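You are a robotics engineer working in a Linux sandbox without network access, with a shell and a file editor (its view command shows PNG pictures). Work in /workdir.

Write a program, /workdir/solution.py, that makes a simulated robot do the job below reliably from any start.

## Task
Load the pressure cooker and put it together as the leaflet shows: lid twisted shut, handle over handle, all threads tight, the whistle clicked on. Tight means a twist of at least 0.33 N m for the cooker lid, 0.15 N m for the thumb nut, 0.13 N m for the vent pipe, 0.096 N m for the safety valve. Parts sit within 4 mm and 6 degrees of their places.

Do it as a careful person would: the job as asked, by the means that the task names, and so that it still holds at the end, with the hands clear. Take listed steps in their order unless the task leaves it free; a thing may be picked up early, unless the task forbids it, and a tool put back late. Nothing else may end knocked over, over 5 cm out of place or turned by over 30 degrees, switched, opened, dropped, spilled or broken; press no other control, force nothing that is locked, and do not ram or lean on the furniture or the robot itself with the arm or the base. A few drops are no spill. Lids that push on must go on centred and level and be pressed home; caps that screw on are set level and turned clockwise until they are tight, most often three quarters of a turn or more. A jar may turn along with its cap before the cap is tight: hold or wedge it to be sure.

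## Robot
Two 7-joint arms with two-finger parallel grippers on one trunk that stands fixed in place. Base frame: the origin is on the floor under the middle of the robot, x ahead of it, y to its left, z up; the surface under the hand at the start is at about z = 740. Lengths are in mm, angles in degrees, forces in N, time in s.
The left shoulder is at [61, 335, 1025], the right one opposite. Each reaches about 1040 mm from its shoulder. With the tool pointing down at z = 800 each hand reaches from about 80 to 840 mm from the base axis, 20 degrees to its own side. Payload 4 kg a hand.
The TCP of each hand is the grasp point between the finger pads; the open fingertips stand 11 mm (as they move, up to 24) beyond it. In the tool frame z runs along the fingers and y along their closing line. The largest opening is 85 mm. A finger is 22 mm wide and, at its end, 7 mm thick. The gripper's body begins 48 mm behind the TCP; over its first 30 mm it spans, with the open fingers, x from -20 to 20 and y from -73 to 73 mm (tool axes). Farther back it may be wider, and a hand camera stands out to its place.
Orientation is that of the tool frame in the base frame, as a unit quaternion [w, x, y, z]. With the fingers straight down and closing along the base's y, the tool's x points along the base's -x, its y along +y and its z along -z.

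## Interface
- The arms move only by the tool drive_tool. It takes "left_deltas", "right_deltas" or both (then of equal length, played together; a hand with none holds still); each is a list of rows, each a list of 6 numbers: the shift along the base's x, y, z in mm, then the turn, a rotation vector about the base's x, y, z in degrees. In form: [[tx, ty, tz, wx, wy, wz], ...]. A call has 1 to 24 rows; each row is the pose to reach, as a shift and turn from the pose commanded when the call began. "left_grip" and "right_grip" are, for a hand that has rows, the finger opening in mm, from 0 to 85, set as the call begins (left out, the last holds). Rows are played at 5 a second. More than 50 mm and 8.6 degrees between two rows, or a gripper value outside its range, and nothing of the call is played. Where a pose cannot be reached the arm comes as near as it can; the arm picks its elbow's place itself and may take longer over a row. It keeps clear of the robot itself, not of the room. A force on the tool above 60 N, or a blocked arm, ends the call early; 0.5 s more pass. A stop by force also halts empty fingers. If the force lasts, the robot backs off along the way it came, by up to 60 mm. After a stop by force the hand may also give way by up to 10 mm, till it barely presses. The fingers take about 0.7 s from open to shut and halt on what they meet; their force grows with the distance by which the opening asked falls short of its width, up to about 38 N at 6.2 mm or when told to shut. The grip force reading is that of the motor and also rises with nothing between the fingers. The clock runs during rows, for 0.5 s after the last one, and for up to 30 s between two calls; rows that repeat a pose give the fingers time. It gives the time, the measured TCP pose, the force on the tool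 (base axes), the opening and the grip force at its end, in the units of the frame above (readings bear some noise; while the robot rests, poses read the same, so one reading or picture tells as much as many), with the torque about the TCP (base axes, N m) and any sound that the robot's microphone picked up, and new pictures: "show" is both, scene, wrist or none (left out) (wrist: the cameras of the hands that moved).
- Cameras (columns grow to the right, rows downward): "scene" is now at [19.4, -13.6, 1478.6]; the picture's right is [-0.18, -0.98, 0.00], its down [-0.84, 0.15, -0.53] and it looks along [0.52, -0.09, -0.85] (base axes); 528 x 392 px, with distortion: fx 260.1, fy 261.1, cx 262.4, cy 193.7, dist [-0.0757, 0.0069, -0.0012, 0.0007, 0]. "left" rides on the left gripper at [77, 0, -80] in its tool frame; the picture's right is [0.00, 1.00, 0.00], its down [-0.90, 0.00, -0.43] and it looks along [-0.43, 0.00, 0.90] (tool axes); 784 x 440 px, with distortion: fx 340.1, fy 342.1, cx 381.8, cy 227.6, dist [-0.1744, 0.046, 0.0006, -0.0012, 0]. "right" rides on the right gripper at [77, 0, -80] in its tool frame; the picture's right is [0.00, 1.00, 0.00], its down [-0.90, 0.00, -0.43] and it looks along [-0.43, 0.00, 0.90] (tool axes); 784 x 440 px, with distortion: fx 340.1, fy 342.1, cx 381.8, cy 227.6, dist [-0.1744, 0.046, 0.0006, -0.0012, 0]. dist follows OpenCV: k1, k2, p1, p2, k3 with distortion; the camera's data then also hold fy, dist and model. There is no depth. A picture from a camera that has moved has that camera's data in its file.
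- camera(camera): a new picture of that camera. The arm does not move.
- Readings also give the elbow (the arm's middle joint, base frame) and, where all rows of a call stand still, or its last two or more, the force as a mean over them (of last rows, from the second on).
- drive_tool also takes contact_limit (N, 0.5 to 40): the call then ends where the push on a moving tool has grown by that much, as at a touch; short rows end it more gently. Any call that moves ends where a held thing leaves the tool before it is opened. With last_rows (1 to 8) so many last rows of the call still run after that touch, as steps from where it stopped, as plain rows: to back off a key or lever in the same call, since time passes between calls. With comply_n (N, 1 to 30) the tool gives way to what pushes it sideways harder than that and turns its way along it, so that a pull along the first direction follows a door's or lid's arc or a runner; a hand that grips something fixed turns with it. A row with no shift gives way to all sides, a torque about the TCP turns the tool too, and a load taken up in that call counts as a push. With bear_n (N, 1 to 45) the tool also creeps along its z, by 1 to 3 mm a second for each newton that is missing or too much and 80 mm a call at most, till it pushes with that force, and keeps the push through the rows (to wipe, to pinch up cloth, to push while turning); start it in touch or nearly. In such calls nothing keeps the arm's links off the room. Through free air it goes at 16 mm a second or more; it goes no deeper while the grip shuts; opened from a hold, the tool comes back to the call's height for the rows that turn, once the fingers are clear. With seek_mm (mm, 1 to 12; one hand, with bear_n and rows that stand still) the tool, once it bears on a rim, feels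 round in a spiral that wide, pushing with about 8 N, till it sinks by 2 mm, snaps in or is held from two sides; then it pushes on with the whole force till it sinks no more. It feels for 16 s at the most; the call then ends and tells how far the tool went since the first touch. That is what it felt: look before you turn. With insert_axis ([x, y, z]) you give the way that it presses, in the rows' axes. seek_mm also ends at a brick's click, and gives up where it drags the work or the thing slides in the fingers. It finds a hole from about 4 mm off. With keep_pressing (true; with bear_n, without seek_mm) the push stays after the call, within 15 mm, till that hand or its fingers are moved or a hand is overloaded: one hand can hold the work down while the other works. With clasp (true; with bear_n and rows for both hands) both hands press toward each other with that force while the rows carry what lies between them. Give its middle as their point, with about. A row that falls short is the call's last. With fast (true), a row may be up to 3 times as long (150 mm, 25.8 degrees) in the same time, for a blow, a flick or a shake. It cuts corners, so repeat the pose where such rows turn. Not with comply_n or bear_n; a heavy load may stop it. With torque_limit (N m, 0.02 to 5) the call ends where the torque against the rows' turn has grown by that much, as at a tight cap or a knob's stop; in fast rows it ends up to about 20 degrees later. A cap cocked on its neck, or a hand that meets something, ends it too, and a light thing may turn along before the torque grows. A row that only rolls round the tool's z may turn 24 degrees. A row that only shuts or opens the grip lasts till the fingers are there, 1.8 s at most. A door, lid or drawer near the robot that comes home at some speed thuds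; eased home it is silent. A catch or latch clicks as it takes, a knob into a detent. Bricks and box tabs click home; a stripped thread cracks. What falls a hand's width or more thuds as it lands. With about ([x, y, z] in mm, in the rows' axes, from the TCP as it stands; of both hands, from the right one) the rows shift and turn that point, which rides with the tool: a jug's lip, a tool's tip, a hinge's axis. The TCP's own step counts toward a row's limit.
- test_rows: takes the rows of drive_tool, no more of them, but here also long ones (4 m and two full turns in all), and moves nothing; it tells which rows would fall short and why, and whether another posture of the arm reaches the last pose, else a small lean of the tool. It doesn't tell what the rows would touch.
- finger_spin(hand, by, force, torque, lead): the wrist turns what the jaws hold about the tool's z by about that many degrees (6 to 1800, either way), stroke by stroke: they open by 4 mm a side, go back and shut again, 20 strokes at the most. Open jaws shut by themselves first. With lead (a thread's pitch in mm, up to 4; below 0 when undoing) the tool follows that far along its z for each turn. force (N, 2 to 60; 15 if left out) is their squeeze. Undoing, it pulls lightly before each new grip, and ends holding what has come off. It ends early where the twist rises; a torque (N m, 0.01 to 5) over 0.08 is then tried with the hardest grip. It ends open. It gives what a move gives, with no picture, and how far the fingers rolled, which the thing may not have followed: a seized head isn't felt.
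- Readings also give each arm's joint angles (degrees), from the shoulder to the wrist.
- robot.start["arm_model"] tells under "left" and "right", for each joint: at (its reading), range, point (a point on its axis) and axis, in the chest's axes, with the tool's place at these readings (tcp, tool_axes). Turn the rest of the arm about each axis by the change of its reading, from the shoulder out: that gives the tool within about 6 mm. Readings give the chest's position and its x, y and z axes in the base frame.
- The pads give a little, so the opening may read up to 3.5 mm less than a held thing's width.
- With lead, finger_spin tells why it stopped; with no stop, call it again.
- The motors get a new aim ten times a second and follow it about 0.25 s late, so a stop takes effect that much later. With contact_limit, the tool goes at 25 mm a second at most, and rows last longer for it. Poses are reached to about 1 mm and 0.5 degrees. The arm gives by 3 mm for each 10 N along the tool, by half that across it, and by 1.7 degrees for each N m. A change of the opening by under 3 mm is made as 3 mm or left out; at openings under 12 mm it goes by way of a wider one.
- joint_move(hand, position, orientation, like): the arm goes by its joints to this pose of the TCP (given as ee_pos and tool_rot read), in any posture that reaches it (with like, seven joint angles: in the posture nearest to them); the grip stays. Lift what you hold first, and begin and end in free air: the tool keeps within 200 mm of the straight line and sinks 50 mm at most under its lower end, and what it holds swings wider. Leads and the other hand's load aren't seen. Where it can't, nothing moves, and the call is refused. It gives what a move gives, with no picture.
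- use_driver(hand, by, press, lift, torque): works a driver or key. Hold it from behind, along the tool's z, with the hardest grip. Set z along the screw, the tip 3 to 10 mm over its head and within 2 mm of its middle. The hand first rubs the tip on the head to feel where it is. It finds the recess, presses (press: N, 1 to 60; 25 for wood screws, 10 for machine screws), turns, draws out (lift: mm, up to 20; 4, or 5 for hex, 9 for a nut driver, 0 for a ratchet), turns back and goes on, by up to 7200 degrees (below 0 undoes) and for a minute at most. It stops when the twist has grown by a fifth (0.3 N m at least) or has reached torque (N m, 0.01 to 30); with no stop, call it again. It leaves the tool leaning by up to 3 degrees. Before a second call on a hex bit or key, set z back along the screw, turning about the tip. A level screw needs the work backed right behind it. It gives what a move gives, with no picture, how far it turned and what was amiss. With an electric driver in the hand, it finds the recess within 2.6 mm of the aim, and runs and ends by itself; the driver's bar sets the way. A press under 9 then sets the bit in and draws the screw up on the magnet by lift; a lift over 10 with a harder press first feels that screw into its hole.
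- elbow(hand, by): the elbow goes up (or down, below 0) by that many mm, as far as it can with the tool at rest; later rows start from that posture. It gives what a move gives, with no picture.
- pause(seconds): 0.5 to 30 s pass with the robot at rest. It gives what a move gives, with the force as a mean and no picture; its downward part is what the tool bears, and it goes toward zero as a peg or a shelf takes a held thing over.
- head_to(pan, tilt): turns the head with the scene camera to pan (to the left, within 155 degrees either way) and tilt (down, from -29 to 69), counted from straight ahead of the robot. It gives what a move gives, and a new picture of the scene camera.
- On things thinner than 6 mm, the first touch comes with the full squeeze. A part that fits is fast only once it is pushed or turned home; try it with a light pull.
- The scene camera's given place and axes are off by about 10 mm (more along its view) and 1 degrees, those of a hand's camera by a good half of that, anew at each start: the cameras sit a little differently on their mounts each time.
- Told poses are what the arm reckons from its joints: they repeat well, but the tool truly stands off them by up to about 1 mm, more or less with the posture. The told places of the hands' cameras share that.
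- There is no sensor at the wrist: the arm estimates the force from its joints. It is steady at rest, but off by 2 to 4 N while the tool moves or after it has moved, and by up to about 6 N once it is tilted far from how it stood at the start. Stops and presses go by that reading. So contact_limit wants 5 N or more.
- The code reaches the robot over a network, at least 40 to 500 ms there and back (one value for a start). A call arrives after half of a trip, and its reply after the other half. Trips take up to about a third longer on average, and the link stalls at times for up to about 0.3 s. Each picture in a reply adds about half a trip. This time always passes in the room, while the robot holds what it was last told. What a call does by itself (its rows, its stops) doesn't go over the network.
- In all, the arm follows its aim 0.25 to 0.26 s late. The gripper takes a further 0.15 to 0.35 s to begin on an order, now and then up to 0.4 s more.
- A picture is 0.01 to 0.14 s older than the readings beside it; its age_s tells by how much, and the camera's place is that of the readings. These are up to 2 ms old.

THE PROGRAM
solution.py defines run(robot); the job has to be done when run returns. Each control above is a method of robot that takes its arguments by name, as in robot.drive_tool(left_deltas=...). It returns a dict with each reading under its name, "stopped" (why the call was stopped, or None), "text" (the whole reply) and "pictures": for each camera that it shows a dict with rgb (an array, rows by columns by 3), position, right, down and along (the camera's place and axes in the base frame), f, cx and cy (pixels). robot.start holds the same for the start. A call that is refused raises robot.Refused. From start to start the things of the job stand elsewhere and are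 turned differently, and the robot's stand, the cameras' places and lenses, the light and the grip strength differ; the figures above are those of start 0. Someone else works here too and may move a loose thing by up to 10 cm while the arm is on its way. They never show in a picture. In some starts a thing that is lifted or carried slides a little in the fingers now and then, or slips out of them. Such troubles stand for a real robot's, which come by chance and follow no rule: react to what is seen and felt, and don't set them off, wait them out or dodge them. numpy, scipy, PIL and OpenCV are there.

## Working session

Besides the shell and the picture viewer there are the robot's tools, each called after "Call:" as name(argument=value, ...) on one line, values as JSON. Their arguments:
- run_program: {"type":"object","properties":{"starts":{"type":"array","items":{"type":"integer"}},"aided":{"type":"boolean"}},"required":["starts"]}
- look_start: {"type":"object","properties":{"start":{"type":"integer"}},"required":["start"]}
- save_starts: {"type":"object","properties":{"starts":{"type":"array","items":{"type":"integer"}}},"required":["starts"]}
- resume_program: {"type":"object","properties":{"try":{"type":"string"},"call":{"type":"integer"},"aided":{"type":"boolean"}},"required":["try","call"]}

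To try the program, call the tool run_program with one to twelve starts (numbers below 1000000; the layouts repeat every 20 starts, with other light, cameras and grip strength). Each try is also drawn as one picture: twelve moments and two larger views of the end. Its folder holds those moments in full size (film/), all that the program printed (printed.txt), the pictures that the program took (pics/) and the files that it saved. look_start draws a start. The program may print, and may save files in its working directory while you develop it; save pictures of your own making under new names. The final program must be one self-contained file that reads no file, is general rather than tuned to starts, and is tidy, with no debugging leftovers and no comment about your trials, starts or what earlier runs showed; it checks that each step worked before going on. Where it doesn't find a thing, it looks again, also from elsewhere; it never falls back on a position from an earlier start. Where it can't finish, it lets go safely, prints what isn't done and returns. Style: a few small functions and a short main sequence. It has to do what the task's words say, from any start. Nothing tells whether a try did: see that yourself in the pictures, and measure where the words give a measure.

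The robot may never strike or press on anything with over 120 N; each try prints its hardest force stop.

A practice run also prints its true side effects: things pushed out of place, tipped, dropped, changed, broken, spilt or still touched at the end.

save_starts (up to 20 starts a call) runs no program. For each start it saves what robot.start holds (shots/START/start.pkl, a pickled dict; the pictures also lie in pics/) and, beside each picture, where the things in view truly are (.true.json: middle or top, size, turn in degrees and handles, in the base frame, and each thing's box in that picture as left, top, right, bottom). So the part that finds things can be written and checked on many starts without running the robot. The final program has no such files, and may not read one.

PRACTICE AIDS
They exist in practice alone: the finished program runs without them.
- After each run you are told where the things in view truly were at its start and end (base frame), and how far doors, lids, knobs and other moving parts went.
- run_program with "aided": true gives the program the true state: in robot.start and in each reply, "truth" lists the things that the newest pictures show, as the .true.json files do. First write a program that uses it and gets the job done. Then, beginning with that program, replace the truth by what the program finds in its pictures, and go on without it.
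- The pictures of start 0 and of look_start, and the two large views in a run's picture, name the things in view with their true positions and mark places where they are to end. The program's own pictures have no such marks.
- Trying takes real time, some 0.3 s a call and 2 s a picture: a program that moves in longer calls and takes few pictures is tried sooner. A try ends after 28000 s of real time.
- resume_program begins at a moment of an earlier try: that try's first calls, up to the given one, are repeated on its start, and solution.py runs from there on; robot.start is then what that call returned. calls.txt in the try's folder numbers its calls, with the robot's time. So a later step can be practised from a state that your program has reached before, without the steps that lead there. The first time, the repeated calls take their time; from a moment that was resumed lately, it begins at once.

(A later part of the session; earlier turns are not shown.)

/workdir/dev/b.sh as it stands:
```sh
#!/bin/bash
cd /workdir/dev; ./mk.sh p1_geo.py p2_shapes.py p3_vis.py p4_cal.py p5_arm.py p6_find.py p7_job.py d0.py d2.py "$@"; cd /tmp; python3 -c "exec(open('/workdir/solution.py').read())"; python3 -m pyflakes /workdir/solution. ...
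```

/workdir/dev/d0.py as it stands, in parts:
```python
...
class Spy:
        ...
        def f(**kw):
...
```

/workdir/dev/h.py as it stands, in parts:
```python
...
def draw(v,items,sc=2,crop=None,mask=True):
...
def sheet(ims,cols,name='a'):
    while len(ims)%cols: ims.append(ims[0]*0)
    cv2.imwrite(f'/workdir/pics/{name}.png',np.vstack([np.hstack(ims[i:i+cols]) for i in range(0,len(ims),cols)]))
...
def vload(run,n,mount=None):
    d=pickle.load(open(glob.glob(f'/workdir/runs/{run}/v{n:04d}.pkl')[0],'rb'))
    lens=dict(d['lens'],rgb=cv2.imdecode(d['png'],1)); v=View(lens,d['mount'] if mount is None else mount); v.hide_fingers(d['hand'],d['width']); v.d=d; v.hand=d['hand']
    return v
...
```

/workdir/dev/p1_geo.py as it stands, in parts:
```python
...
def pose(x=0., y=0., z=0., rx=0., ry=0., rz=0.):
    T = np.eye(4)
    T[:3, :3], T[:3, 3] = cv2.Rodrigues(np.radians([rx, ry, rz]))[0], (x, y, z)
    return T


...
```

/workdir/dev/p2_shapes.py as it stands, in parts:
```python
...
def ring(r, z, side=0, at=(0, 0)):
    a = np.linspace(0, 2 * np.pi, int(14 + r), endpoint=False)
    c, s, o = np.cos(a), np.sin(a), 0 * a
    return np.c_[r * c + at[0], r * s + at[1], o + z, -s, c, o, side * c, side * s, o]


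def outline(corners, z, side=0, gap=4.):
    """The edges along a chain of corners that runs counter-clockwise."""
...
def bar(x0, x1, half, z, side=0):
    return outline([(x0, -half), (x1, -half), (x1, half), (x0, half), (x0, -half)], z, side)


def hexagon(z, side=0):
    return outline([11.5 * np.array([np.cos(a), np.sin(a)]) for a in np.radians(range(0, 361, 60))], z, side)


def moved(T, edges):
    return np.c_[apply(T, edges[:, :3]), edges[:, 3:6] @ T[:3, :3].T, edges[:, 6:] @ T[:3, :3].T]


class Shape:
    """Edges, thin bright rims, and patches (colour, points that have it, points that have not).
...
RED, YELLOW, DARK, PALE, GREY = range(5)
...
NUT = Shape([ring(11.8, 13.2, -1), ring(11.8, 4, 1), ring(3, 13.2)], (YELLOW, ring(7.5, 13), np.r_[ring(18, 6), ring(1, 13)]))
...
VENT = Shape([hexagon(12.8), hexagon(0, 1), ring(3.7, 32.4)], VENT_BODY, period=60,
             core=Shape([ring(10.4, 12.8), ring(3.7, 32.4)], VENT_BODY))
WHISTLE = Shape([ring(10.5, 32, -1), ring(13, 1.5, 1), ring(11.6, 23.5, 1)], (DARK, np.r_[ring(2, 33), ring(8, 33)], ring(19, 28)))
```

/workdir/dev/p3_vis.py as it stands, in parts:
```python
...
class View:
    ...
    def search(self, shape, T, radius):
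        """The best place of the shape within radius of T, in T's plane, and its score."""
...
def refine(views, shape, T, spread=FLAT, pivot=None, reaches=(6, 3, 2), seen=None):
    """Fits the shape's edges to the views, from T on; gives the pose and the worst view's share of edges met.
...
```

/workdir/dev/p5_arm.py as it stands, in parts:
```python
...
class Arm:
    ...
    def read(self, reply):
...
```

```bash
cd /workdir/dev; cat p5_arm.py p6_find.py d0.py d2.py h.py sum.sh lg.sh
```

```text
# ---------------------------------------------------------------- moving

class Arm:
    def __init__(self, robot, name, pot, things):
        self.robot, self.name, self.pot, self.things = robot, name, pot, things
        self.side = 1 if name == 'left' else -1
        self.shoulder = np.array([61., 335. * self.side, 1025.])
        self.mount, self.tray, self.part, self.held, self.heard = np.eye(4), None, None, None, ''
        self.read(robot.start)

    def read(self, reply):
        def get(key):
            return np.array(reply[f'{self.name}_{key}'], float)

        self.pose = pose(*get('ee_pos'))
        self.pose[:3, :3] = Rotation.from_quat(np.roll(get('tool_rot'), -1)).as_matrix() @ FLIP
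        self.aim, self.width, self.joints = self.pose, float(get('gripper_width')), get('joint angles')
        self.force, self.torque = get('contact_force'), get('torque')
        self.heard += ' '.join(line for line in reply['text'].split('\n') if line.startswith('heard'))
        return reply

    def bearing(self, T):
        return heading(T[:3, 3] - self.shoulder)

    def easy_yaw(self, T):
        """The yaw at T that puts the wrist in the middle of its range."""
        return self.bearing(T) + 180

    def overreach(self, T):
        return norm(apply(T, [0, 0, WRIST]) - self.shoulder) - REACH

    def within_reach(self, T):
        back = pose(rz=self.bearing(T))[:3, 0] * -3
        for _ in range(100):
            if self.overreach(T) < -4:
                break
            T = pose(*back) @ T
        return T

    def drive(self, path, grip=None, **options):
        """Plays one row for each pose; tells whether they were played to their end."""
        aim = self.aim
        options[self.name + '_deltas'] = [[*(T - aim)[:3, 3].tolist(), *rotvec(T[:3, :3] @ aim[:3, :3].T).tolist()] for T in path]
        if grip is not None:
            options[self.name + '_grip'] = float(grip)
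        reply = self.read(self.robot.drive_tool(**options))
        whole = not reply['stopped'] and 'short by' not in reply['text']
        if whole and norm((path[-1] - self.pose)[:3, 3]) < 4:
            self.aim = path[-1]
        if self.part and (self.width < self.part.width - 3 or 'left the tool' in reply['text']):
            name, self.part = self.part.name, None
            raise Trouble(f'the {name} slipped from the fingers')
        return whole

    def move(self, *goals, step=45., swing=8., rest=0, **options):
        """Goes in straight lines through the goals, turning the way that the wrist allows."""
        path, start, roll = [], self.aim, self.joints[6]
        for goal in goals:
            spin = wrap(yaw(goal) - yaw(start))
            roll -= self.side * (spin - wrap(self.bearing(goal) - self.bearing(start)))
            if abs(roll) > 190:
                spin, roll = spin + 360 * self.side * np.sign(roll), wrap(roll)
            way, tilt = (goal - start)[:3, 3], lean(goal) - lean(start)
            rows = int(np.ceil(max(1, norm(way) / step, np.hypot(spin, norm(tilt)) / swing)))
            path += [pose(*start[:3, 3] + t * way, *lean(start) + t * tilt) @ pose(rz=yaw(start) + t * spin)
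                     for t in np.arange(1, rows + 1) / rows]
            start = goal
        path += [start] * rest
        return all(self.drive(path[i:i + 24], **options) for i in range(0, len(path), 24))

    def go(self, *goals, **options):
        if not self.move(*goals, **options):
            raise Trouble(f'the {self.name} arm did not get where it was sent')

    def travel(self, goal, **options):
        """Goes up, across and down, over everything if the way is long."""
        def raised(T):
            return self.within_reach(pose(z=max(0, height - T[2, 3])) @ T)

        height = TRAVEL if apart(self.aim, goal) > 150 else min(TRAVEL, max(self.aim[2, 3], goal[2, 3]))
        stops = [raised(T) for T in (self.aim, goal) if T[2, 3] < height - 1]
        self.go(*stops, goal, step=30 if self.part else 45, rest=1, **options)

    def settle(self, goal):
        """Goes to the goal and takes out what the arm falls short by."""
        self.travel(goal)
        for _ in range(2):
            if norm((goal - self.pose)[:3, 3]) > .25:
                self.go(pose(*(goal - self.pose)[:3, 3]) @ self.aim)

    def rise(self, by, **options):
        return self.move(self.within_reach(pose(z=by) @ self.aim), step=25, **options)

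    def lower(self, by, force=6, step=2.):
        """Goes down until it touches, by so much at most."""
        return not self.move(pose(z=-by) @ self.aim, step=step, contact_limit=force)

    def grip(self, opening):
        if opening:
            self.part = None
        self.move(self.aim, grip=opening)
        return self.width

    def park(self):
        goal = pose(400, 400 * self.side, 1080, rz=120 * self.side)
        if self.aim[2, 3] < TRAVEL:
            self.rise(TRAVEL - self.aim[2, 3])
        if (self.joints[6] < 0 or abs(self.joints[2]) > 45) and apart(self.aim, goal) > 1:
            turn = np.roll(Rotation.from_matrix(goal[:3, :3] @ FLIP).as_quat(), 1)
            try:
                self.read(self.robot.joint_move(hand=self.name, position=goal[:3, 3].tolist(), orientation=turn.tolist(),
                                                like=[-10, 12, 0, 85, 0, 85, 50]))
            except self.robot.Refused:
                pass
        self.move(goal)

    def vantage(self, target, distance, facing=None, aside=0., pitch=0.):
        """A pose from which the camera has the target well in view."""
        facing = self.easy_yaw(target) if facing is None else facing
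        out = pose(rz=self.bearing(target))[:3, 1]
        sight = np.array([.3, aside, -.95])
        for away in range(0, 41, 4):
            T = pose(*target[:3, 3], *-away * out) @ pose(rz=facing) @ pose(ry=-pitch) @ pose(*-distance * sight / norm(sight) - CAMERA)
            if self.overreach(T) < -8:
                break
        return self.within_reach(T)

    def look(self, place=None, **options):
        """Takes a picture, from place if one is given, and measures anew how a held part lies in the hand."""
        if place is not None:
            self.travel(place, **options)
        view = View(self.robot.camera(camera=self.name)['pictures'][self.name], self.mount)
        view.hide_fingers(self.pose, self.width)
        if self.part:
            self.held = refit(view, self.part.shape.in_hand, self.pose, self.held)
            view.hide_shape(self.part.shape, self.pose @ self.held, 5)
        return view


# ---------------------------------------------------------------- finding and picking

class Part:
    """A thing of the job: its look, its grips (hand poses in its own frame) and where it was last seen."""

    def __init__(self, name, shape, opening, width, grips, floor=TRAY):
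        self.name, self.shape, self.opening, self.width, self.grips, self.floor = name, shape, opening, width, grips, floor
        self.pose, self.tried, self.mistaken = None, [], []


def around(step, y, z, first=0):
    return [pose(rz=a) @ pose(0, y, z) for a in range(first, first + 360, step)]


def others(arm, part):
    return [thing for thing in (arm.pot, *arm.things) if thing is not part and thing.pose is not None]


def spot(arm, view, part, near, radius):
    """The part's pose within radius of near, if the view shows it there."""
    for other in others(arm, part):
        if near[2, 3] < TRAY + 11:
            view.hide_shape(other.shape, other.pose)
    T, score = view.search(part.shape, level(near, facing=0), radius)
    if score > .45:
        turns = (0, -2.5, 2.5) if part.shape.period == 360 else (0,)
        return max((refine([view], part.shape, T @ pose(rz=a)) for a in turns), key=lambda fit: fit[1])[0]


def survey(arm, parts):
    """Looks over the arm's side of the table until all of the parts have been seen."""
    middle = arm.pot.pose if arm.pot.pose is not None else pose(500)
    for x, y, z, facing in ((0, 190, 1120, 90), (0, 400, 1050, 90), (60, 230, 1080, 180), (-40, 0, 1100, 90), (-120, 300, 1080, 180)):
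        if all(part.pose is not None for part in parts):
            break
        place = pose(middle[0, 3] + x, middle[1, 3] + y * arm.side, z, rz=facing * arm.side)
        view = arm.look(arm.within_reach(place), grip=85)
        for part in parts:
            if part.pose is None:
                for T in part.mistaken:
                    view.hide_shape(part.shape, T)
                part.pose = spot(arm, view, part, level(place, part.floor) @ pose(60), 340)


def find_tray(arm, parts):
    """Finds the parts on the arm's side, and the tray on which most of them lie."""
    survey(arm, parts)
    seen = [part.pose[:2, 3] for part in parts if part.pose is not None]
    if not seen:
        raise Failure('the tray is not to be seen')
    near = pose(*np.mean(seen, 0), TABLE)
    view = arm.look(arm.within_reach(level(near, 1120, 90 * arm.side) @ pose(-110)))
    T = max((view.search(TRAY_RIM, near @ pose(rz=a), 110) for a in range(-90, 90, 2)), key=lambda fit: fit[1])[0]
    arm.tray = refine([view], TRAY_RIM, T)[0]


def ground(arm, T):
    """The height of the tray or the table under T."""
    return TRAY if (abs(inv(arm.tray) @ T)[:2, 3] < TRAY_RIM.edges[:, :2].max(0)).all() else TABLE


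def side_on(arm, T):
    """The yaw, from T's, that has the camera at T's side and is the easier on the wrist."""
    return 90 * np.sign(wrap(arm.easy_yaw(T) - yaw(T)))


def close_look(arm, part, aside=-.3):
    top, facing = part.pose @ pose(z=part.shape.top), None
    if part.shape.size > 100:
        top, facing, aside = top @ pose(25), yaw(top) + side_on(arm, top), aside / 3
    return arm.look(arm.vantage(top, 170 + min(1.5 * part.shape.size, 80), facing, aside), grip=85)


def locate(arm, part):
    """Finds the part where it was last seen, or near there, or anywhere; gives the view that shows it."""
    for attempt in range(6):
        survey(arm, [part])
        if part.pose is None:
            break
        last, view = part.pose, close_look(arm, part, .3 if attempt % 2 else -.3)
        T = spot(arm, view, part, last, 15)
        if T is not None and view.met(part.shape, T) > .5:
            part.pose = T
            return view
        part.pose = spot(arm, view, part, level(last, part.floor), 140)
        if attempt > 1:
            part.pose = None
            part.mistaken.append(last)
    raise Trouble(f'the {part.name} is not to be seen')


def clash(hand, opening, points):
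    """How deep the hand reaches into things that stand up to these points; below zero, it is clear of them."""
    x, y, z = apply(inv(hand), points).T
    boxes = (-11, 11, opening / 2 + 8, -FINGERTIP), (-19, 19, opening / 2 + 27, 15), (-40, 40, 75, 45), (-100, 65, 45, 75)
    return max(np.min([x - x0, x1 - x, half - abs(y), z - low], 0).max() for x0, x1, half, low in boxes)


def choose_grip(arm, part):
    """The grip that is easy on the wrist, clear of other things and has not failed yet.

    A small part is taken from another side than its usual ones, if need be.
    """
    def cost(grip):
        hand = level(part.pose @ grip)
        return (abs(wrap(yaw(hand) - arm.easy_yaw(hand))) + 30 * max(0, clash(hand, part.opening, points) + 8)
                + 20 * max(0, arm.overreach(hand)) + sum(150 for facing in part.tried if abs(wrap(yaw(hand) - facing, 180)) < 25))

    points = np.vstack([apply(arm.tray, TRAY_RIM.edges[:, :3]),
                        *(apply(thing.pose, thing.shape.edges[:, :3]) for thing in others(arm, part))])
    spare = around(10, *part.grips[0][1:3, 3]) if part.shape.size < 20 else []
    return min([*((grip, 0) for grip in part.grips), *((grip, 120) for grip in spare)], key=lambda g: cost(g[0]) + g[1])[0]


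def measure(arm, views, part):
    """Fixes the part's pose from two views; a level part is taken to stand on the nearest known surface."""
    seen = [part.pose, views[1].search(part.shape, part.pose, 10)[0]]
    T, met = refine(views, part.shape, part.pose, (5, 5, 5, *part.shape.sway, 5), reaches=(6, 6, 3, 2), seen=seen)
    floor = part.floor if part.floor > TRAY and T[2, 3] > TRAY + 4 else ground(arm, T)
    if norm(lean(T)) < 2.5 and abs(T[2, 3] - floor) < 3:
        T, met = refine(views, part.shape, level(T, floor))
    if met < .4:
        raise Trouble(f'the {part.name} is not where it was')
    part.pose = T


def drag_clear(arm, handle, hand):
    """Draws the handle sideways off the tray's rim, under the shut fingertips."""
    inward = np.sign((inv(handle.pose) @ arm.tray)[1, 3]) * handle.pose[:3, 1]
    way = inward if ground(arm, handle.pose) == TRAY else -inward
    arm.travel(level(hand, handle.pose[2, 3] + HANDLE.top + FINGERTIP + 10), grip=0)
    arm.lower(18, force=5)
    arm.drive([pose(*d * way[:2]) @ arm.aim for d in np.r_[0, 0, 0, 0, 4:25:4]], bear_n=8)


def pick(arm, part):
    view = locate(arm, part)
    grip = choose_grip(arm, part)
    above = level(part.pose @ grip, part.pose[2, 3] + part.shape.top + 55 + min(part.shape.size / 2, 50))
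    measure(arm, [view, arm.look(arm.within_reach(above), grip=part.opening)], part)
    goal = level(part.pose @ grip)
    if part.shape is HANDLE and clash(goal, part.opening, apply(arm.tray, TRAY_RIM.edges[:, :3])) > 0:
        drag_clear(arm, part, goal)
        raise Trouble("the handle lay against the tray's rim")
    arm.settle(arm.within_reach(pose(z=part.shape.top + 4 + FINGERTIP - grip[2, 3]) @ goal))
    if not arm.move(pose(*(goal - arm.pose)[:3, 3]) @ arm.aim, step=4, contact_limit=6):
        if arm.pose[2, 3] > goal[2, 3] + 4:
            part.tried.append(yaw(goal))
            raise Trouble(f'the fingers met something at the {part.name}')
        arm.rise(1)
    if abs(arm.grip(0) - part.width) > 3:
        part.tried.append(yaw(goal))
        arm.grip(part.opening)
        raise Trouble(f'the {part.name} was not gripped')
    arm.part, arm.held = part, inv(level(goal, arm.pose[2, 3])) @ part.pose


def put_down(arm, place):
    """Sets what the hand holds down at this place."""
    part, goal = arm.part, place @ inv(arm.held)
    arm.travel(arm.within_reach(pose(z=30) @ goal))
    arm.move(pose(z=-12) @ goal, step=3, contact_limit=5)
    part.pose = place
    arm.grip(part.opening)
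    arm.rise(60)

import pickle
np.set_printoptions(precision=1, suppress=True, linewidth=200)
STD = ('clock', 'left_', 'right_', 'chest', 'head', 'left joints', 'right joints', 'taken', 'fingers rolled', 'strokes')
LOG = open('dev.txt', 'w')
def log(*a):
    print(*a, file=LOG, flush=True)
class Spy:
    def __init__(s, robot):
        s._r, s.start, s.Refused, s.n, s.truth, s.clock = robot, robot.start, robot.Refused, 0, [], 0
        s.log = open('log.txt', 'w')
    def __getattr__(s, name):
        def f(**kw):
            try: r = getattr(s._r, name)(**kw)
            except s.Refused as e:
                log('  REFUSED', name, e); raise
            s.n += 1; s.clock = r.get('clock', s.clock)
            if r.get('pictures'): s.truth = r.get('truth') or []
            s.log.write(f'#{s.n} {name} { {k: (np.round(v[-1], 1).tolist(), len(v)) if "deltas" in k else v for k, v in kw.items()} }\n{r["text"]}\n'); s.log.flush()
            extra = [l for l in r['text'].split('\n') if l and not l.startswith(STD) and not ('changed by as much' in l and 'hand on' not in l)]
            if extra and not ("contact" in extra[0] or "push" in extra[0] or name == "finger_spin"): log(f'  #{s.n} {name}:', ' | '.join(extra).replace('the commanded pose now lies on the row\'s line, as far along as the tool got', '').replace('the commanded pose is now the measured one', '')[:200])
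            return r
        return f
def tpose(t):
    n = t['name']; z = t['foot_top_z'][0]
    if t['tilt'] and n not in ('pressure cooker', 'cooker lid'): z = t['centre'][2] - t['size'][2] / 2 + .5
    return pose(*t['centre'][:2], z, rz=t['yaw'] + 90) @ pose({'pressure cooker': -53.5, 'cooker lid': -18, 'lid handle': -12}.get(n, 0))
def fmt(T):
    return '[%.1f %.1f %.1f] y%.1f t%.1f' % (*T[:3, 3], yaw(T), norm(lean(T)))
def versus(robot, name, T, period=0):
    ts = [t for t in robot.truth if t['name'] == name]
    if not ts: return fmt(T)
    t = min(ts, key=lambda t: norm((tpose(t) - T)[:3, 3])); P = tpose(t)
    return fmt(T) + ' err %s' % (T - P)[:3, 3] + (' %.1f' % wrap(yaw(T) - yaw(P), period) if period else '') + (' tt%d' % t['tilt'] if t['tilt'] else '')
_look = Arm.look
def look(self, place=None, **options):
    before = self.held
    view = _look(self, place, **options)
    view.n = self.robot.n
    lens = {k: v for k, v in view.lens.items() if k != 'rgb'}
    part = self.part and self.part.name
    pickle.dump(dict(lens=lens, png=cv2.imencode('.png', view.lens['rgb'])[1], hand=self.pose, width=self.width, mount=self.mount, arm=self.name,
                     part=part, before=before, held=self.held, truth=self.robot.truth), open('v%04d.pkl' % view.n, 'wb'))
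    if part: log(f'  #{view.n} held', fmt(self.held), '|', versus(self.robot, part, self.pose @ self.held, self.part.shape.period))
    return view
Arm.look = look

TN = {'pot': 'pressure cooker', 'trivet': 'ring trivet', 'cover': 'pan cover', 'lid': 'cooker lid', 'handle': 'lid handle', 'washer': 'fibre washer', 'whistle': 'whistle weight'}
_versus = versus
def versus(robot, name, T, period=0): return _versus(robot, TN.get(name, name), T, period)
G = {}
def wrapf(name, after):
    f = globals()[name]
    def g(*a, **k):
        try: r = f(*a, **k)
        except Trouble as e:
            log(f'  !{name} #{G["r"].n}:', e); raise
        after(r, *a, **k); return r
    globals()[name] = g
def vs(part):
    if part.pose is None: return None
    if part.shape in (SHUT_POT, HANDLED_POT): return versus(G['r'], 'lid', part.pose @ LID_SEAT, 360)
    return versus(G['r'], part.name, part.pose, part.shape.period)
def mets(views, part): return ' '.join('%.2f' % v.met(part.shape, part.pose) for v in views)
wrapf('measure', lambda r, arm, views, part: log('  measure', [v.n for v in views], vs(part), 'met', mets(views, part)))
wrapf('track', lambda r, views, base: log('  track', [v.n for v in views], vs(base), 'met', mets(views, base)))
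wrapf('locate', lambda r, arm, part: part is arm.pot and log('  locate', r.n, vs(part), 'met', mets([r], part)))
wrapf('inspect', lambda r, arm, part, seat, *a: log('  inspect', fmt(inv(seat) @ r), '|', versus(G['r'], part.name, arm.pot.pose @ r, part.shape.period)))
wrapf('get_bearings', lambda r, arm: log('cal', arm.name, arm.mount[:3, 3], rotvec(arm.mount[:3, :3]).round(2).tolist(), vs(arm.pot)))
wrapf('pick', lambda r, arm, part: log('  picked #%d' % G['r'].n, 'w', arm.width, 'held', fmt(arm.held), 'yaw %.0f j7 %.0f' % (yaw(arm.pose), arm.joints[6])))
_fit = fit
def fit(arm, part, *a):
    log(f'== {part.name} #{G["r"].n} t{G["r"].clock:.0f}'); _fit(arm, part, *a)
_spot = spot
def spot(arm, view, part, near, radius):
    T = _spot(arm, view, part, near, radius)
    if T is None or 20 < radius < 300: log('  spot', view.n, part.name, radius, None if T is None else versus(G['r'], part.name, T))
    return T
_lower = Arm.lower
def lower(self, *a, **k):
    r = _lower(self, *a, **k); log('  lower #%d' % G['r'].n, r, fmt(self.pose @ self.held), self.force); return r
Arm.lower = lower
_run = run
def run(robot):
    G['r'] = Spy(robot); _run(G['r']); log('clock', G['r'].clock)
import pickle,time,sys,os
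for f in ('p1_geo','p2_shapes','p3_vis','p4_cal','p6_find'): exec(open(f'/workdir/dev/{f}.py').read())
np.set_printoptions(precision=1, suppress=True, linewidth=200)
SH={'pressure cooker':POT,'ring trivet':TRIVET,'dal pan':DAL,'rice pan':RICE,'pan cover':COVER,'gasket':GASKET,'cooker lid':LID,'lid handle':HANDLE,'thumb nut':NUT,'fibre washer':WASHER,'safety valve':VALVE,'vent pipe':VENT,'whistle weight':WHISTLE}
def tpose(t):
    n=t['name']; a=t['yaw']+90; z=t['foot_top_z'][0]
    if n=='lid handle': z=t['centre'][2]-6
    return pose(*t['centre'][:2],z,rz=a)@pose({'pressure cooker':-53.5,'cooker lid':-18,'lid handle':-12}.get(n,0))
def oldmount(h,s):
    f=f'/workdir/dev/mount_{h}{s}.pkl'
    return pose(*pickle.load(open(f,'rb'))) if os.path.exists(f) else None
def load(f,mount):
    p,t=pickle.load(open('/workdir/runs/'+f+'.pkl','rb'))
    v=View(p,mount); P,R=p['tcp']; H=np.eye(4); H[:3,:3]=R@FLIP; H[:3,3]=P; v.hand=H; v.hide_fingers(H,p['width'])
    return v,t
def draw(v,items,sc=2,crop=None,mask=True):
    im=v.lens['rgb'][...,::-1].copy()
    if mask: im[(cv2.morphologyEx(v.free,cv2.MORPH_GRADIENT,np.ones((2,2),np.uint8))>0)]=(255,0,255)
    im=cv2.resize(im,None,fx=sc,fy=sc,interpolation=cv2.INTER_CUBIC)
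    for sh,T in items:
        pts=v.trace(sh,T,2)[0]
        for p in (v.project(apply(T,pts))+.5)*sc-.5: cv2.circle(im,tuple(np.round(p*16).astype(int)),14,(0,255,0),-1,cv2.LINE_AA,4)
    if crop is not None:
        c=(v.project(crop[0])*sc).astype(np.float32); im=cv2.getRectSubPix(im,crop[1],tuple(c))
    return im
def sheet(ims,cols,name='a'):
    while len(ims)%cols: ims.append(ims[0]*0)
    cv2.imwrite(f'/workdir/pics/{name}.png',np.vstack([np.hstack(ims[i:i+cols]) for i in range(0,len(ims),cols)]))
import glob
def vload(run,n,mount=None):
    d=pickle.load(open(glob.glob(f'/workdir/runs/{run}/v{n:04d}.pkl')[0],'rb'))
    lens=dict(d['lens'],rgb=cv2.imdecode(d['png'],1)); v=View(lens,d['mount'] if mount is None else mount); v.hide_fingers(d['hand'],d['width']); v.d=d; v.hand=d['hand']
    return v
def vnums(run): return sorted(int(f[-8:-4]) for f in glob.glob(f'/workdir/runs/{run}/v*.pkl'))
def vtruth(v,name): return [tpose(t) for t in v.d['truth'] if t['name']==name]
#!/bin/bash
# sum.sh run : short digest of the dev logs
for d in /workdir/runs/$1_*; do echo "--- $(basename $d) $(tail -1 $d/dev.txt)"; python3 - $d/dev.txt <<'P'
import sys,re
out=[];cur=None
for l in open(sys.argv[1]):
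    if l.startswith('=='): cur=[l.split('#')[0][3:].strip()[:6]]; out.append(cur)
    elif cur is None:
        if l.startswith(('cal','  !')): print('  ',l.strip().split('err')[-1][:60])
    elif 'inspect [' in l: cur.append('i'+l.split('inspect ')[1].split(' y')[0]+(' '+l.split()[-1] if ' tt' in l else ''))
    elif l.startswith('  slip'): cur.append('g'+l.split('gap ')[1].split()[0])
    elif l.startswith('  spin'): w=l.split(); cur.append('s'+w[4].split('.')[0]+('!' if 'torque' in l else ''))
    elif l.startswith('  !'): cur.append(l.strip())
    elif l.startswith('shut'): w=l.split(); cur.append('shut %.1f>%.1f lid %.1f'%tuple(map(float,w[1:4])))
    elif l.startswith('  torque'): cur.append('T%.2f'%float(l.split()[1]))
    elif 'drive_tool' in l or 'REFUSED' in l: cur.append('{'+l.split(':',1)[1].strip()[:50]+'}')
    elif ' held ' in l and 'err' in l:
        e=[float(x) for x in re.search(r'err \[(.*?)\]',l).group(1).split()]
        if max(map(abs,e))>2.5: cur.append('HELD%s'%e)
print('  ',' | '.join(' '.join(c) for c in out))
P
done
#!/bin/bash
# lg.sh run from to hand
python3 - "$@" <<'P'
import sys,re
run,a,b,h=sys.argv[1],int(sys.argv[2]),int(sys.argv[3]),sys.argv[4]
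for blk in re.split(r'^(?=#\d+ )',open(f'/workdir/runs/{run}/log.txt').read(),flags=re.M)[1:]:
    n=int(blk.split()[0][1:])
    if a<=n<=b:
        L=blk.split('\n'); g=lambda k:next((l.split(': ',1)[1] for l in L if l.startswith(f'{h}_{k}')),'')
        ex=[l[:110] for l in L[1:] if l and not l.startswith(('clock','left','right','chest','head','taken'))]
        print(L[0].replace(h+'_','').replace("'",'').replace('drive_tool ','')[:130],'|',g('ee_pos'),'F',g('contact_force'),'T',g('torque'),'w',g('gripper_width'),*ex)
P
```

```bash
cd /workdir/dev; python3 mkprac.py 028_start83 232 x1.py && ./b.sh prac.py; sed -n 225,235p ../runs/028_start83/calls.txt | cut -c1-150
```

```text
225 372.7 s drive_tool
226 373.5 s drive_tool
227 374.4 s drive_tool
228 378.9 s drive_tool
229 380.3 s drive_tool
230 381.4 s drive_tool
231 384.9 s drive_tool
232 385.1 s camera
233 389.4 s drive_tool
234 389.6 s camera
235 391.2 s drive_tool
```

Call:
resume_program(try="028_start83", call=232, aided=true)

```text
start 83: the program ran to its end; ended at 773 s after 231 calls; force stops 0; side effects: none; picture: runs/029_start83/film.png
truly, at the start (base frame, mm): pressure cooker middle [610.0, -54.0, 805.0], turned -90.0 degrees; ring trivet middle [500.0, -310.0, 752.0], turned -92.0 degrees; dal pan middle [659.0, -342.0, 765.0], turned -92.0 degrees; rice pan middle [502.0, -468.0, 765.0], turned -92.0 degrees; pan cover middle [491.0, 147.0, 757.0], turned -89.0 degrees; gasket middle [659.0, -342.0, 755.0], turned -92.0 degrees; lid handle middle [644.0, 110.0, 758.0], turned -89.0 degrees; fibre washer middle [457.0, 349.0, 753.0], turned -89.0 degrees; fibre washer middle [458.0, 297.0, 753.0], turned -89.0 degrees; cooker lid middle [643.0, 262.0, 770.0],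 turned -179.0 degrees; thumb nut middle [510.0, 347.0, 750.0], turned -89.0 degrees; thumb nut middle [511.0, 295.0, 750.0], turned -89.0 degrees; vent pipe middle [706.0, -501.0, 760.0], turned -92.0 degrees; safety valve middle [438.0, 226.0, 752.0], turned 94.0 degrees; whistle weight middle [631.0, -499.0, 761.0], turned -92.0 degrees; cooker pans tray middle [594.0, -393.0, 746.0], turned -92.0 degrees
truly, at the end (base frame, mm): pressure cooker middle [569.0, -23.0, 805.0], turned -95.0 degrees; lid handle middle [630.0, -29.0, 894.0], turned -94.0 degrees; fibre washer middle [457.0, 350.0, 753.0], turned -89.0 degrees; fibre washer middle [458.0, 298.0, 753.0], turned -89.0 degrees; cooker lid middle [533.0, -20.0, 883.0], turned -95.0 degrees; thumb nut middle [642.0, 280.0, 750.0], turned 133.0 degrees; thumb nut middle [511.0, 295.0, 750.0], turned -89.0 degrees; vent pipe middle [479.0, -345.0, 754.0], turned 160.0 degrees; safety valve middle [438.0, 226.0, 752.0], turned 94.0 degrees; whistle weight middle [502.0, -309.0, 761.0], turned 2.0 degrees; cooker pans tray middle [594.0, -393.0, 746.0], turned -92.0 degrees; cooker lid tray middle [583.0, 230.0, 746.0], turned -89.0 degrees
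```

```bash
cd /workdir/runs/029_start83; cat dev.txt | cut -c1-220
```

```text
  measure [4, 6] [510.1 347.3 744.0] y-0.0 t0.0 err [0.1 0.3 0. ] met 0.93 0.90
  picked #11 w 24.0 held [-0.0 -0.0 -26.6] y105.0 t0.0 yaw -105 j7 -39
  lower #21 True [645.0 271.9 752.5] y-145.1 t66.1 [ 1.7 -0.7 -0.1]
   low [-0.6  0.2 -0.3] [-49.7  80.9 -45.1  82.9 -28.1  43.8 126.7]
   width 23.2
  lower #26 True [643.0 277.6 746.1] y-144.6 t21.6 [-1.5  1.6  1.2]
   up 10.9935984596234 23.2 [19.8 62.8 11.3 57.8  8.5 71.8 52.6]
SHOT 1 thumb nut 34 [ 1.2  0.3 12. ] 90 -160.0 [25.0, 25.0, 13.0]
  lower #39 True [646.2 272.3 752.5] y-145.4 t65.6 [ 1.6 -1.9 -0.1]
   low [ 0.6  0.5 -0.1] [-35.9  71.5 -17.9  83.5 -59.7  58.7 146.5]
   width 23.2
  lower #44 True [642.3 281.8 745.8] y-145.4 t22.2 [-1.6  3.2  0.4]
   up 10.374624702411893 23.2 [27.3 65.5 31.3 57.6 -9.6 72.8 64.2]
SHOT 2 thumb nut 52 [-1.  0.  6.] 180 -94.0 [25.0, 25.0, 13.0]
  lower #57 True [645.2 271.8 752.3] y-144.7 t65.8 [ 1.1 -0.8 -0.1]
   low [-0.5  0.  -0.4] [-22.4  69.4   5.6  84.7 -77.8  74.8 153.3]
   width 23.2
  lower #62 True [643.9 274.3 748.7] y-144.7 t22.4 [-0.3  2.1 -0.2]
   up 12.952802738876926 23.2 [ 33.2  69.3  47.5  56.6 -24.7  76.6  71. ]
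SHOT 3 thumb nut 70 [-2.9  0.7 12. ] 90 -160.0 [25.0, 25.0, 13.0]
  lower #75 True [646.1 272.1 752.4] y-145.0 t66.0 [ 1.9 -2.2 -0.3]
   low [ 0.4  0.3 -0.4] [-13.5  71.2  21.   84.7 -87.7  86.5 154.8]
   width 23.2
  lower #80 True [641.2 282.3 745.8] y-144.9 t21.9 [-1.6  1.2 -0.3]
   up 10.455710042875808 23.2 [ 36.3  72.7  59.7  58.8 -36.4  78.6  78.4]
SHOT 4 thumb nut 88 [0.2 0.6 6. ] 0 133.0 [25.0, 25.0, 13.0]
  measure [92, 94] [438.3 226.5 744.0] y4.5 t0.0 err [0.3 0.5 0. ] 0.5 met 0.93 0.93
  !pick #98: the fingers met something at the safety valve
TROUBLE the fingers met something at the safety valve
  measure [107, 109] [629.5 -498.0 744.0] y0.0 t0.0 err [-1.5  1.   0. ] met 0.86 0.89
  picked #114 w 26.4 held [-0.0 0.0 -31.3] y-165.0 t0.0 yaw 165 j7 5
  lower #125 True [504.2 -297.6 751.5] y85.2 t65.8 [-3.   1.3 -0.1]
   low [-0.3  0.2  0.7] [-71.7  84.  -53.4 105.5  -7.3  33.9 120.9]
   width 25.6
  lower #130 True [500.2 -309.0 746.2] y85.3 t22.1 [-1.4  0.6 -1.8]
   up 15.133127259056778 25.6 [20.8 47.5  7.5 94.6 15.8 52.2 43.9]
SHOT 1 whistle weight 138 [-10.8   0.3  13. ] 90 -19.0 [27.0, 27.0, 34.0]
  lower #143 True [505.1 -298.1 751.5] y84.7 t66.0 [-2.7  2.6  0.1]
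   low [ 0.4 -0.3  0.6] [-57.2  70.7 -28.2 106.2 -48.8  46.8 157. ]
   width 25.2
  lower #148 True [497.9 -313.7 759.4] y85.0 t22.1 [-2.1 -0.2  2. ]
   up 28.532987693233054 24.8 [33.1 48.5 28.9 95.  -3.4 52.6 61.7]
SHOT 2 whistle weight 156 [-1.3  0.6 17. ] 180 -43.0 [27.0, 27.0, 34.0]
  lower #161 True [504.3 -298.9 751.8] y85.2 t66.0 [-1.   2.2  1.1]
   low [-0.2 -1.2  0.9] [-42.5  65.6  -6.5 106.5 -65.4  63.6 169.7]
   width 25.6
  lower #166 True [495.0 -323.9 746.8] y85.5 t21.9 [-0.7 -0.3  1.5]
   up 15.520001677243386 25.6 [ 42.2  54.2  46.1  97.9 -21.   51.4  78.1]
SHOT 3 whistle weight 174 [ 5.6  2.1 13. ] 90 -20.0 [27.0, 27.0, 34.0]
  lower #179 True [504.5 -297.9 751.5] y84.8 t65.9 [-2.5  2.5 -0.4]
   low [-0.  -0.1  0.7] [-30.7  65.4   9.9 107.1 -74.   76.7 174.3]
   width 25.6
  lower #184 True [498.3 -312.9 744.1] y84.8 t22.0 [-1.2  1.3  0.7]
   up 13.37450908163396 25.6 [ 45.3  57.4  51.2  96.2 -26.8  54.8  81.1]
SHOT 4 whistle weight 192 [-1.6  1.5 17. ] 0 2.0 [27.0, 27.0, 34.0]
  spot 195 vent pipe 340 None
  measure [199, 201] [704.7 -500.6 744.0] y-2.2 t0.0 err [-1.3  0.4  0. ] -0.2 met 0.76 0.73
  picked #206 w 20.0 held [0.0 -0.0 -27.1] y180.0 t0.0 yaw 178 j7 36
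  lower #218 True [482.8 -345.9 754.9] y69.8 t65.4 [-2.7  3.2  0.6]
   low [-0.3  0.5  2.6] [-32.1  65.9  17.  104.8 -70.9  83.4 175.1]
   width 20.0
  lower #223 True [480.7 -351.5 746.4] y69.9 t21.7 [-0.2  0.3 -0.1]
   up 11.941706587092881 20.0 [ 44.6  57.5  55.5 102.4 -31.7  51.   90.6]
SHOT 1 vent pipe 231 [-9.1 -4.4 10. ] 90 160.0 [20.0, 23.0, 33.0]
```

```bash
cd /workdir/dev; cat > /tmp/s.py <<'E'
exec(open('/workdir/dev/h.py').read())
R='029_start83'; ims=[]
for name,ns in (('thumb nut',(34,52)),('whistle weight',(138,156)),('vent pipe',(231,))):
  for n in ns:
    for k in (n-4,n-2,n):
        v=vload(R,k); ts=[t for t in v.d['truth'] if t['name']==name and t['tilt']]
        c=np.array(ts[0]['centre']) if ts else c
        ims.append(draw(v,[],sc=4,crop=(c,(300,240)),mask=False))
sheet(ims,3)
E
python3 /tmp/s.py
```

```text
(no output)
```

View /workdir/pics/a.png

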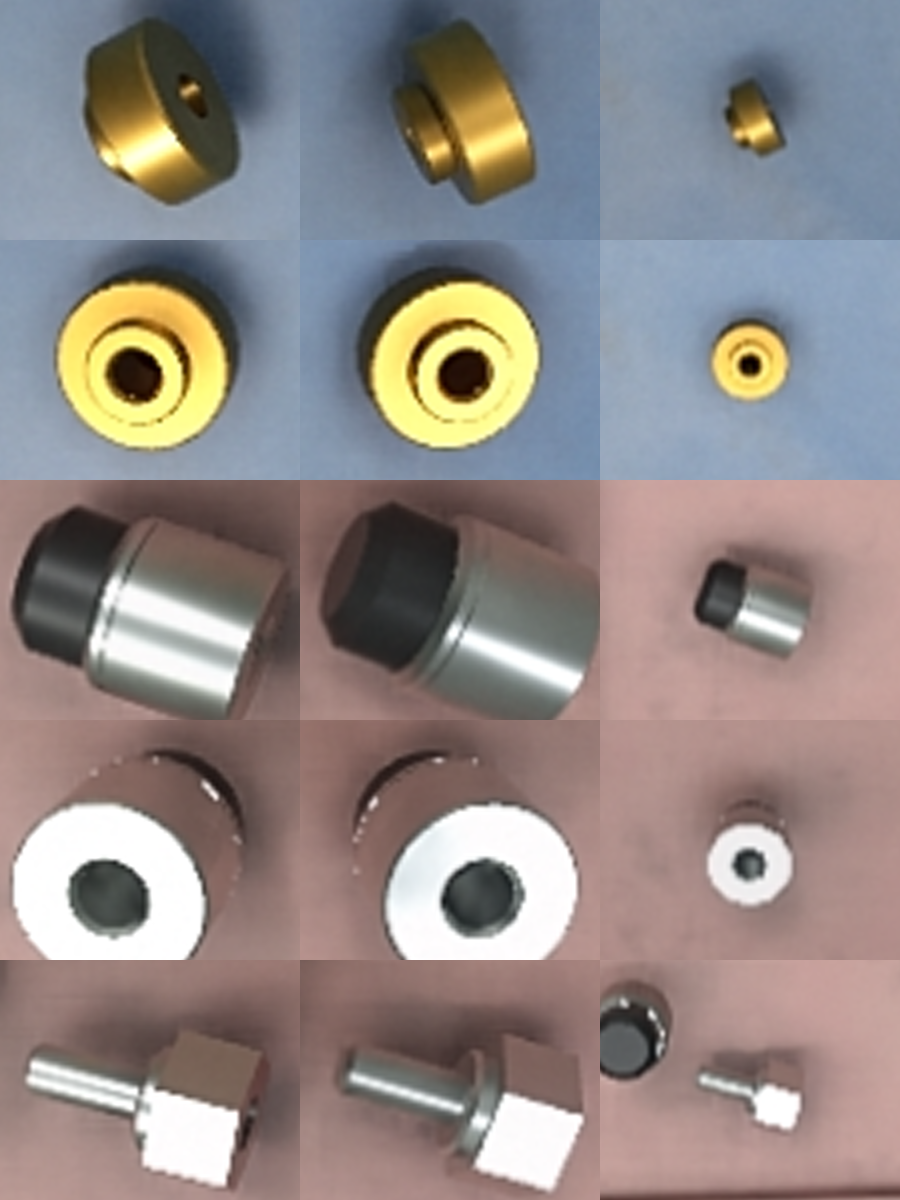

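```bash
cd /workdir/dev; mkdir -p bak029; cp p?_*.py d0.py d2.py bak029/; cat sub.py; cat >> /tmp/shapes_new.py <<'E'
E
cat > /tmp/ed1.py <<'E'
from sub import *
s=open('p2_shapes.py').read().rstrip('\n')
s+='''

# Small parts that have fallen over. On its side, a part has its top toward x and its frame under its waist.
WAIST = 8.5


def on_side(height, drums, *patches):
    """A part with its axis at this height; drums are (radius, from, to) along it, and a radius of 11.5 is a hexagon's."""
    turn, edges = pose(-WAIST, 0, height, ry=90), []
    for r, *ends in drums:
        lines = [(r, 0), (-r, 0), *[(5.8, 10), (-5.8, 10)] * (r == 11.5)]
        edges += [moved(turn, moved(pose(rz=90), hexagon(z, 1)) if r == 11.5 else ring(r, z, 1)) for z in ends]
        edges += [outline([(z - WAIST, y) for z in ends], height + up, gap=2) for y, up in lines]
    return Shape(edges, *patches, period=360, core=Shape([ring(10, height)], (patches[0][0], ring(4, 2 * height), ring(28, height))))


NUT_ON_SIDE = on_side(11.8, [(6.5, 0, 4), (11.8, 4, 13.2)], (YELLOW, bar(-2, 2, 6, 22), ring(19, 12)))
VALVE_ON_SIDE = on_side(10, [(11.5, .6, 12.6), (7.7, 12.6, 16)], (YELLOW, bar(-6, 2, 5, 20), ring(19, 10)),
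                        (RED, bar(5.5, 6.5, 4, 16), bar(-6, 2, 5, 20)))
VENT_ON_SIDE = on_side(10, [(11.5, 0, 12.8), (3.7, 15, 32.4)], (GREY, np.r_[bar(-6, 2, 5, 20), bar(9, 21, 1, 13)], bar(-16, 30, 17, 10)))
WHISTLE_ON_SIDE = on_side(13, [(13, 0, 23.5), (10.5, 23.5, 32)], (GREY, bar(-5, 11, 5, 25), bar(-17, 33, 20, 13)),
                          (DARK, bar(18, 22, 5, 22), bar(-5, 11, 5, 25)))
NUT_UPENDED = Shape([ring(11.8, 9.2, -1), ring(11.8, 0, 1), ring(6.5, 13.2), ring(3.5, 13.2)],
                    (YELLOW, ring(8, 10), np.r_[ring(18, 4), ring(1, 13)]))
VALVE_UPENDED = Shape([hexagon(16, -1), hexagon(3.4, 1), ring(4.5, 16)], (YELLOW, ring(8, 16), np.r_[ring(19, 10), ring(1, 16)]),
                      period=60, core=Shape([ring(4.5, 16), ring(10.6, 16, -1)], (YELLOW, ring(8, 16), ring(19, 10))))
WHISTLE_UPENDED = Shape([ring(13, 34), ring(4.7, 34)], (PALE, ring(9, 34), np.r_[ring(1, 34), ring(18, 34)]))
'''
open('p2_shapes.py','w').write(s)
E
PYTHONPATH=. python3 /tmp/ed1.py
cat > /tmp/s.py <<'E'
exec(open('/workdir/dev/h.py').read())
R='029_start83'; ims=[]
L={'thumb nut':dict(up=NUT,side=NUT_ON_SIDE,down=NUT_UPENDED),'whistle weight':dict(up=WHISTLE,side=WHISTLE_ON_SIDE,down=WHISTLE_UPENDED),'vent pipe':dict(up=VENT,side=VENT_ON_SIDE)}
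for name,ns in (('thumb nut',(34,52,88)),('whistle weight',(138,156,192)),('vent pipe',(231,))):
  for n in ns:
    for k in (n-4,n-2,n):
        v=vload(R,k); ts=[t for t in v.d['truth'] if t['name']==name and (t['tilt'] or n in (88,192))]
        t=min(ts,key=lambda t:-t['centre'][0]) if ts else t
        c=np.array(t['centre']); out=[];fits=[]
        for key,sh in L[name].items():
            t0=time.time(); T,sc=v.search(sh,pose(*c[:2],744),15 if k<n else 100); T,met=refine([v],sh,T)
            out.append('%s s%.2f m%.2f d%.0f (%.1fs)'%(key,sc,met,norm(T[:2,3]-c[:2]),time.time()-t0)); fits.append((sc*met,sh,T))
        print(name,k,t['tilt'],' | '.join(out))
        _,sh,T=max(fits,key=lambda f:f[0])
        if n not in (88,192): ims.append(draw(v,[(sh,T)],sc=4,crop=(c,(300,240)),mask=False))
sheet(ims,3)
E
python3 /tmp/s.py
```

```text
def sub(f,a,b,n=1):
    s=open(f).read(); assert s.count(a)>=1,(f,a); open(f,'w').write(s.replace(a,b) if n==0 else s.replace(a,b,n))
def between(f,a,b,new):
    s=open(f).read(); i=s.index(a); j=s.index(b,i) if b else len(s); open(f,'w').write(s[:i]+new+s[j:])
thumb nut 30 90 up s0.46 m0.40 d1 (0.0s) | side s0.64 m0.83 d2 (0.0s) | down s0.51 m0.39 d1 (0.0s)
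thumb nut 32 90 up s0.42 m0.50 d3 (0.0s) | side s0.54 m0.64 d2 (0.0s) | down s0.40 m0.44 d7 (0.0s)
thumb nut 34 90 up s0.42 m0.64 d4 (0.1s) | side s0.53 m0.60 d4 (0.2s) | down s0.42 m0.58 d3 (0.1s)
thumb nut 48 180 up s0.95 m0.36 d1 (0.0s) | side s0.64 m0.60 d1 (0.0s) | down s0.96 m0.98 d1 (0.0s)
thumb nut 50 180 up s0.96 m0.62 d1 (0.0s) | side s0.63 m0.61 d2 (0.0s) | down s0.96 m0.95 d0 (0.0s)
thumb nut 52 180 up s0.84 m1.00 d1 (0.1s) | side s0.61 m0.61 d1 (0.2s) | down s0.83 m0.61 d1 (0.1s)
thumb nut 84 0 up s0.96 m0.93 d0 (0.0s) | side s0.59 m0.34 d1 (0.0s) | down s0.70 m0.47 d1 (0.0s)
thumb nut 86 0 up s0.96 m0.95 d0 (0.0s) | side s0.59 m0.39 d1 (0.0s) | down s0.75 m0.48 d1 (0.0s)
thumb nut 88 0 up s0.86 m0.83 d0 (0.1s) | side s0.61 m0.59 d4 (0.2s) | down s0.80 m0.56 d1 (0.1s)
whistle weight 134 90 up s0.39 m0.49 d5 (0.0s) | side s0.54 m0.65 d11 (0.1s) | down s0.30 m0.42 d11 (0.0s)
whistle weight 136 90 up s0.51 m0.38 d10 (0.0s) | side s0.54 m0.64 d10 (0.1s) | down s0.32 m0.27 d12 (0.0s)
whistle weight 138 90 up s0.55 m0.57 d6 (0.1s) | side s0.53 m0.62 d11 (0.4s) | down s0.36 m0.53 d12 (0.0s)
whistle weight 152 180 up s0.41 m0.68 d6 (0.0s) | side s0.52 m0.53 d10 (0.1s) | down s1.00 m0.82 d2 (0.0s)
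whistle weight 154 180 up s0.37 m0.69 d5 (0.0s) | side s0.53 m0.50 d9 (0.1s) | down s1.00 m0.93 d2 (0.0s)
whistle weight 156 180 up s0.39 m0.53 d81 (0.1s) | side s0.57 m0.64 d8 (0.4s) | down s1.00 m1.00 d2 (0.1s)
whistle weight 188 0 up s0.95 m0.95 d3 (0.0s) | side s0.36 m0.37 d15 (0.1s) | down s0.21 m0.47 d1 (0.0s)
whistle weight 190 0 up s0.95 m0.97 d2 (0.0s) | side s0.38 m0.45 d14 (0.1s) | down s0.20 m0.47 d4 (0.0s)
whistle weight 192 0 up s0.87 m0.86 d3 (0.1s) | side s0.33 m0.55 d14 (0.4s) | down s0.28 m0.16 d72 (0.0s)
vent pipe 227 90 up s0.42 m0.43 d14 (0.0s) | side s0.62 m0.91 d7 (0.1s)
vent pipe 229 90 up s0.43 m0.57 d7 (0.0s) | side s0.48 m0.66 d13 (0.1s)
vent pipe 231 90 up s0.62 m0.66 d44 (0.1s) | side s0.49 m0.78 d8 (0.3s)
```

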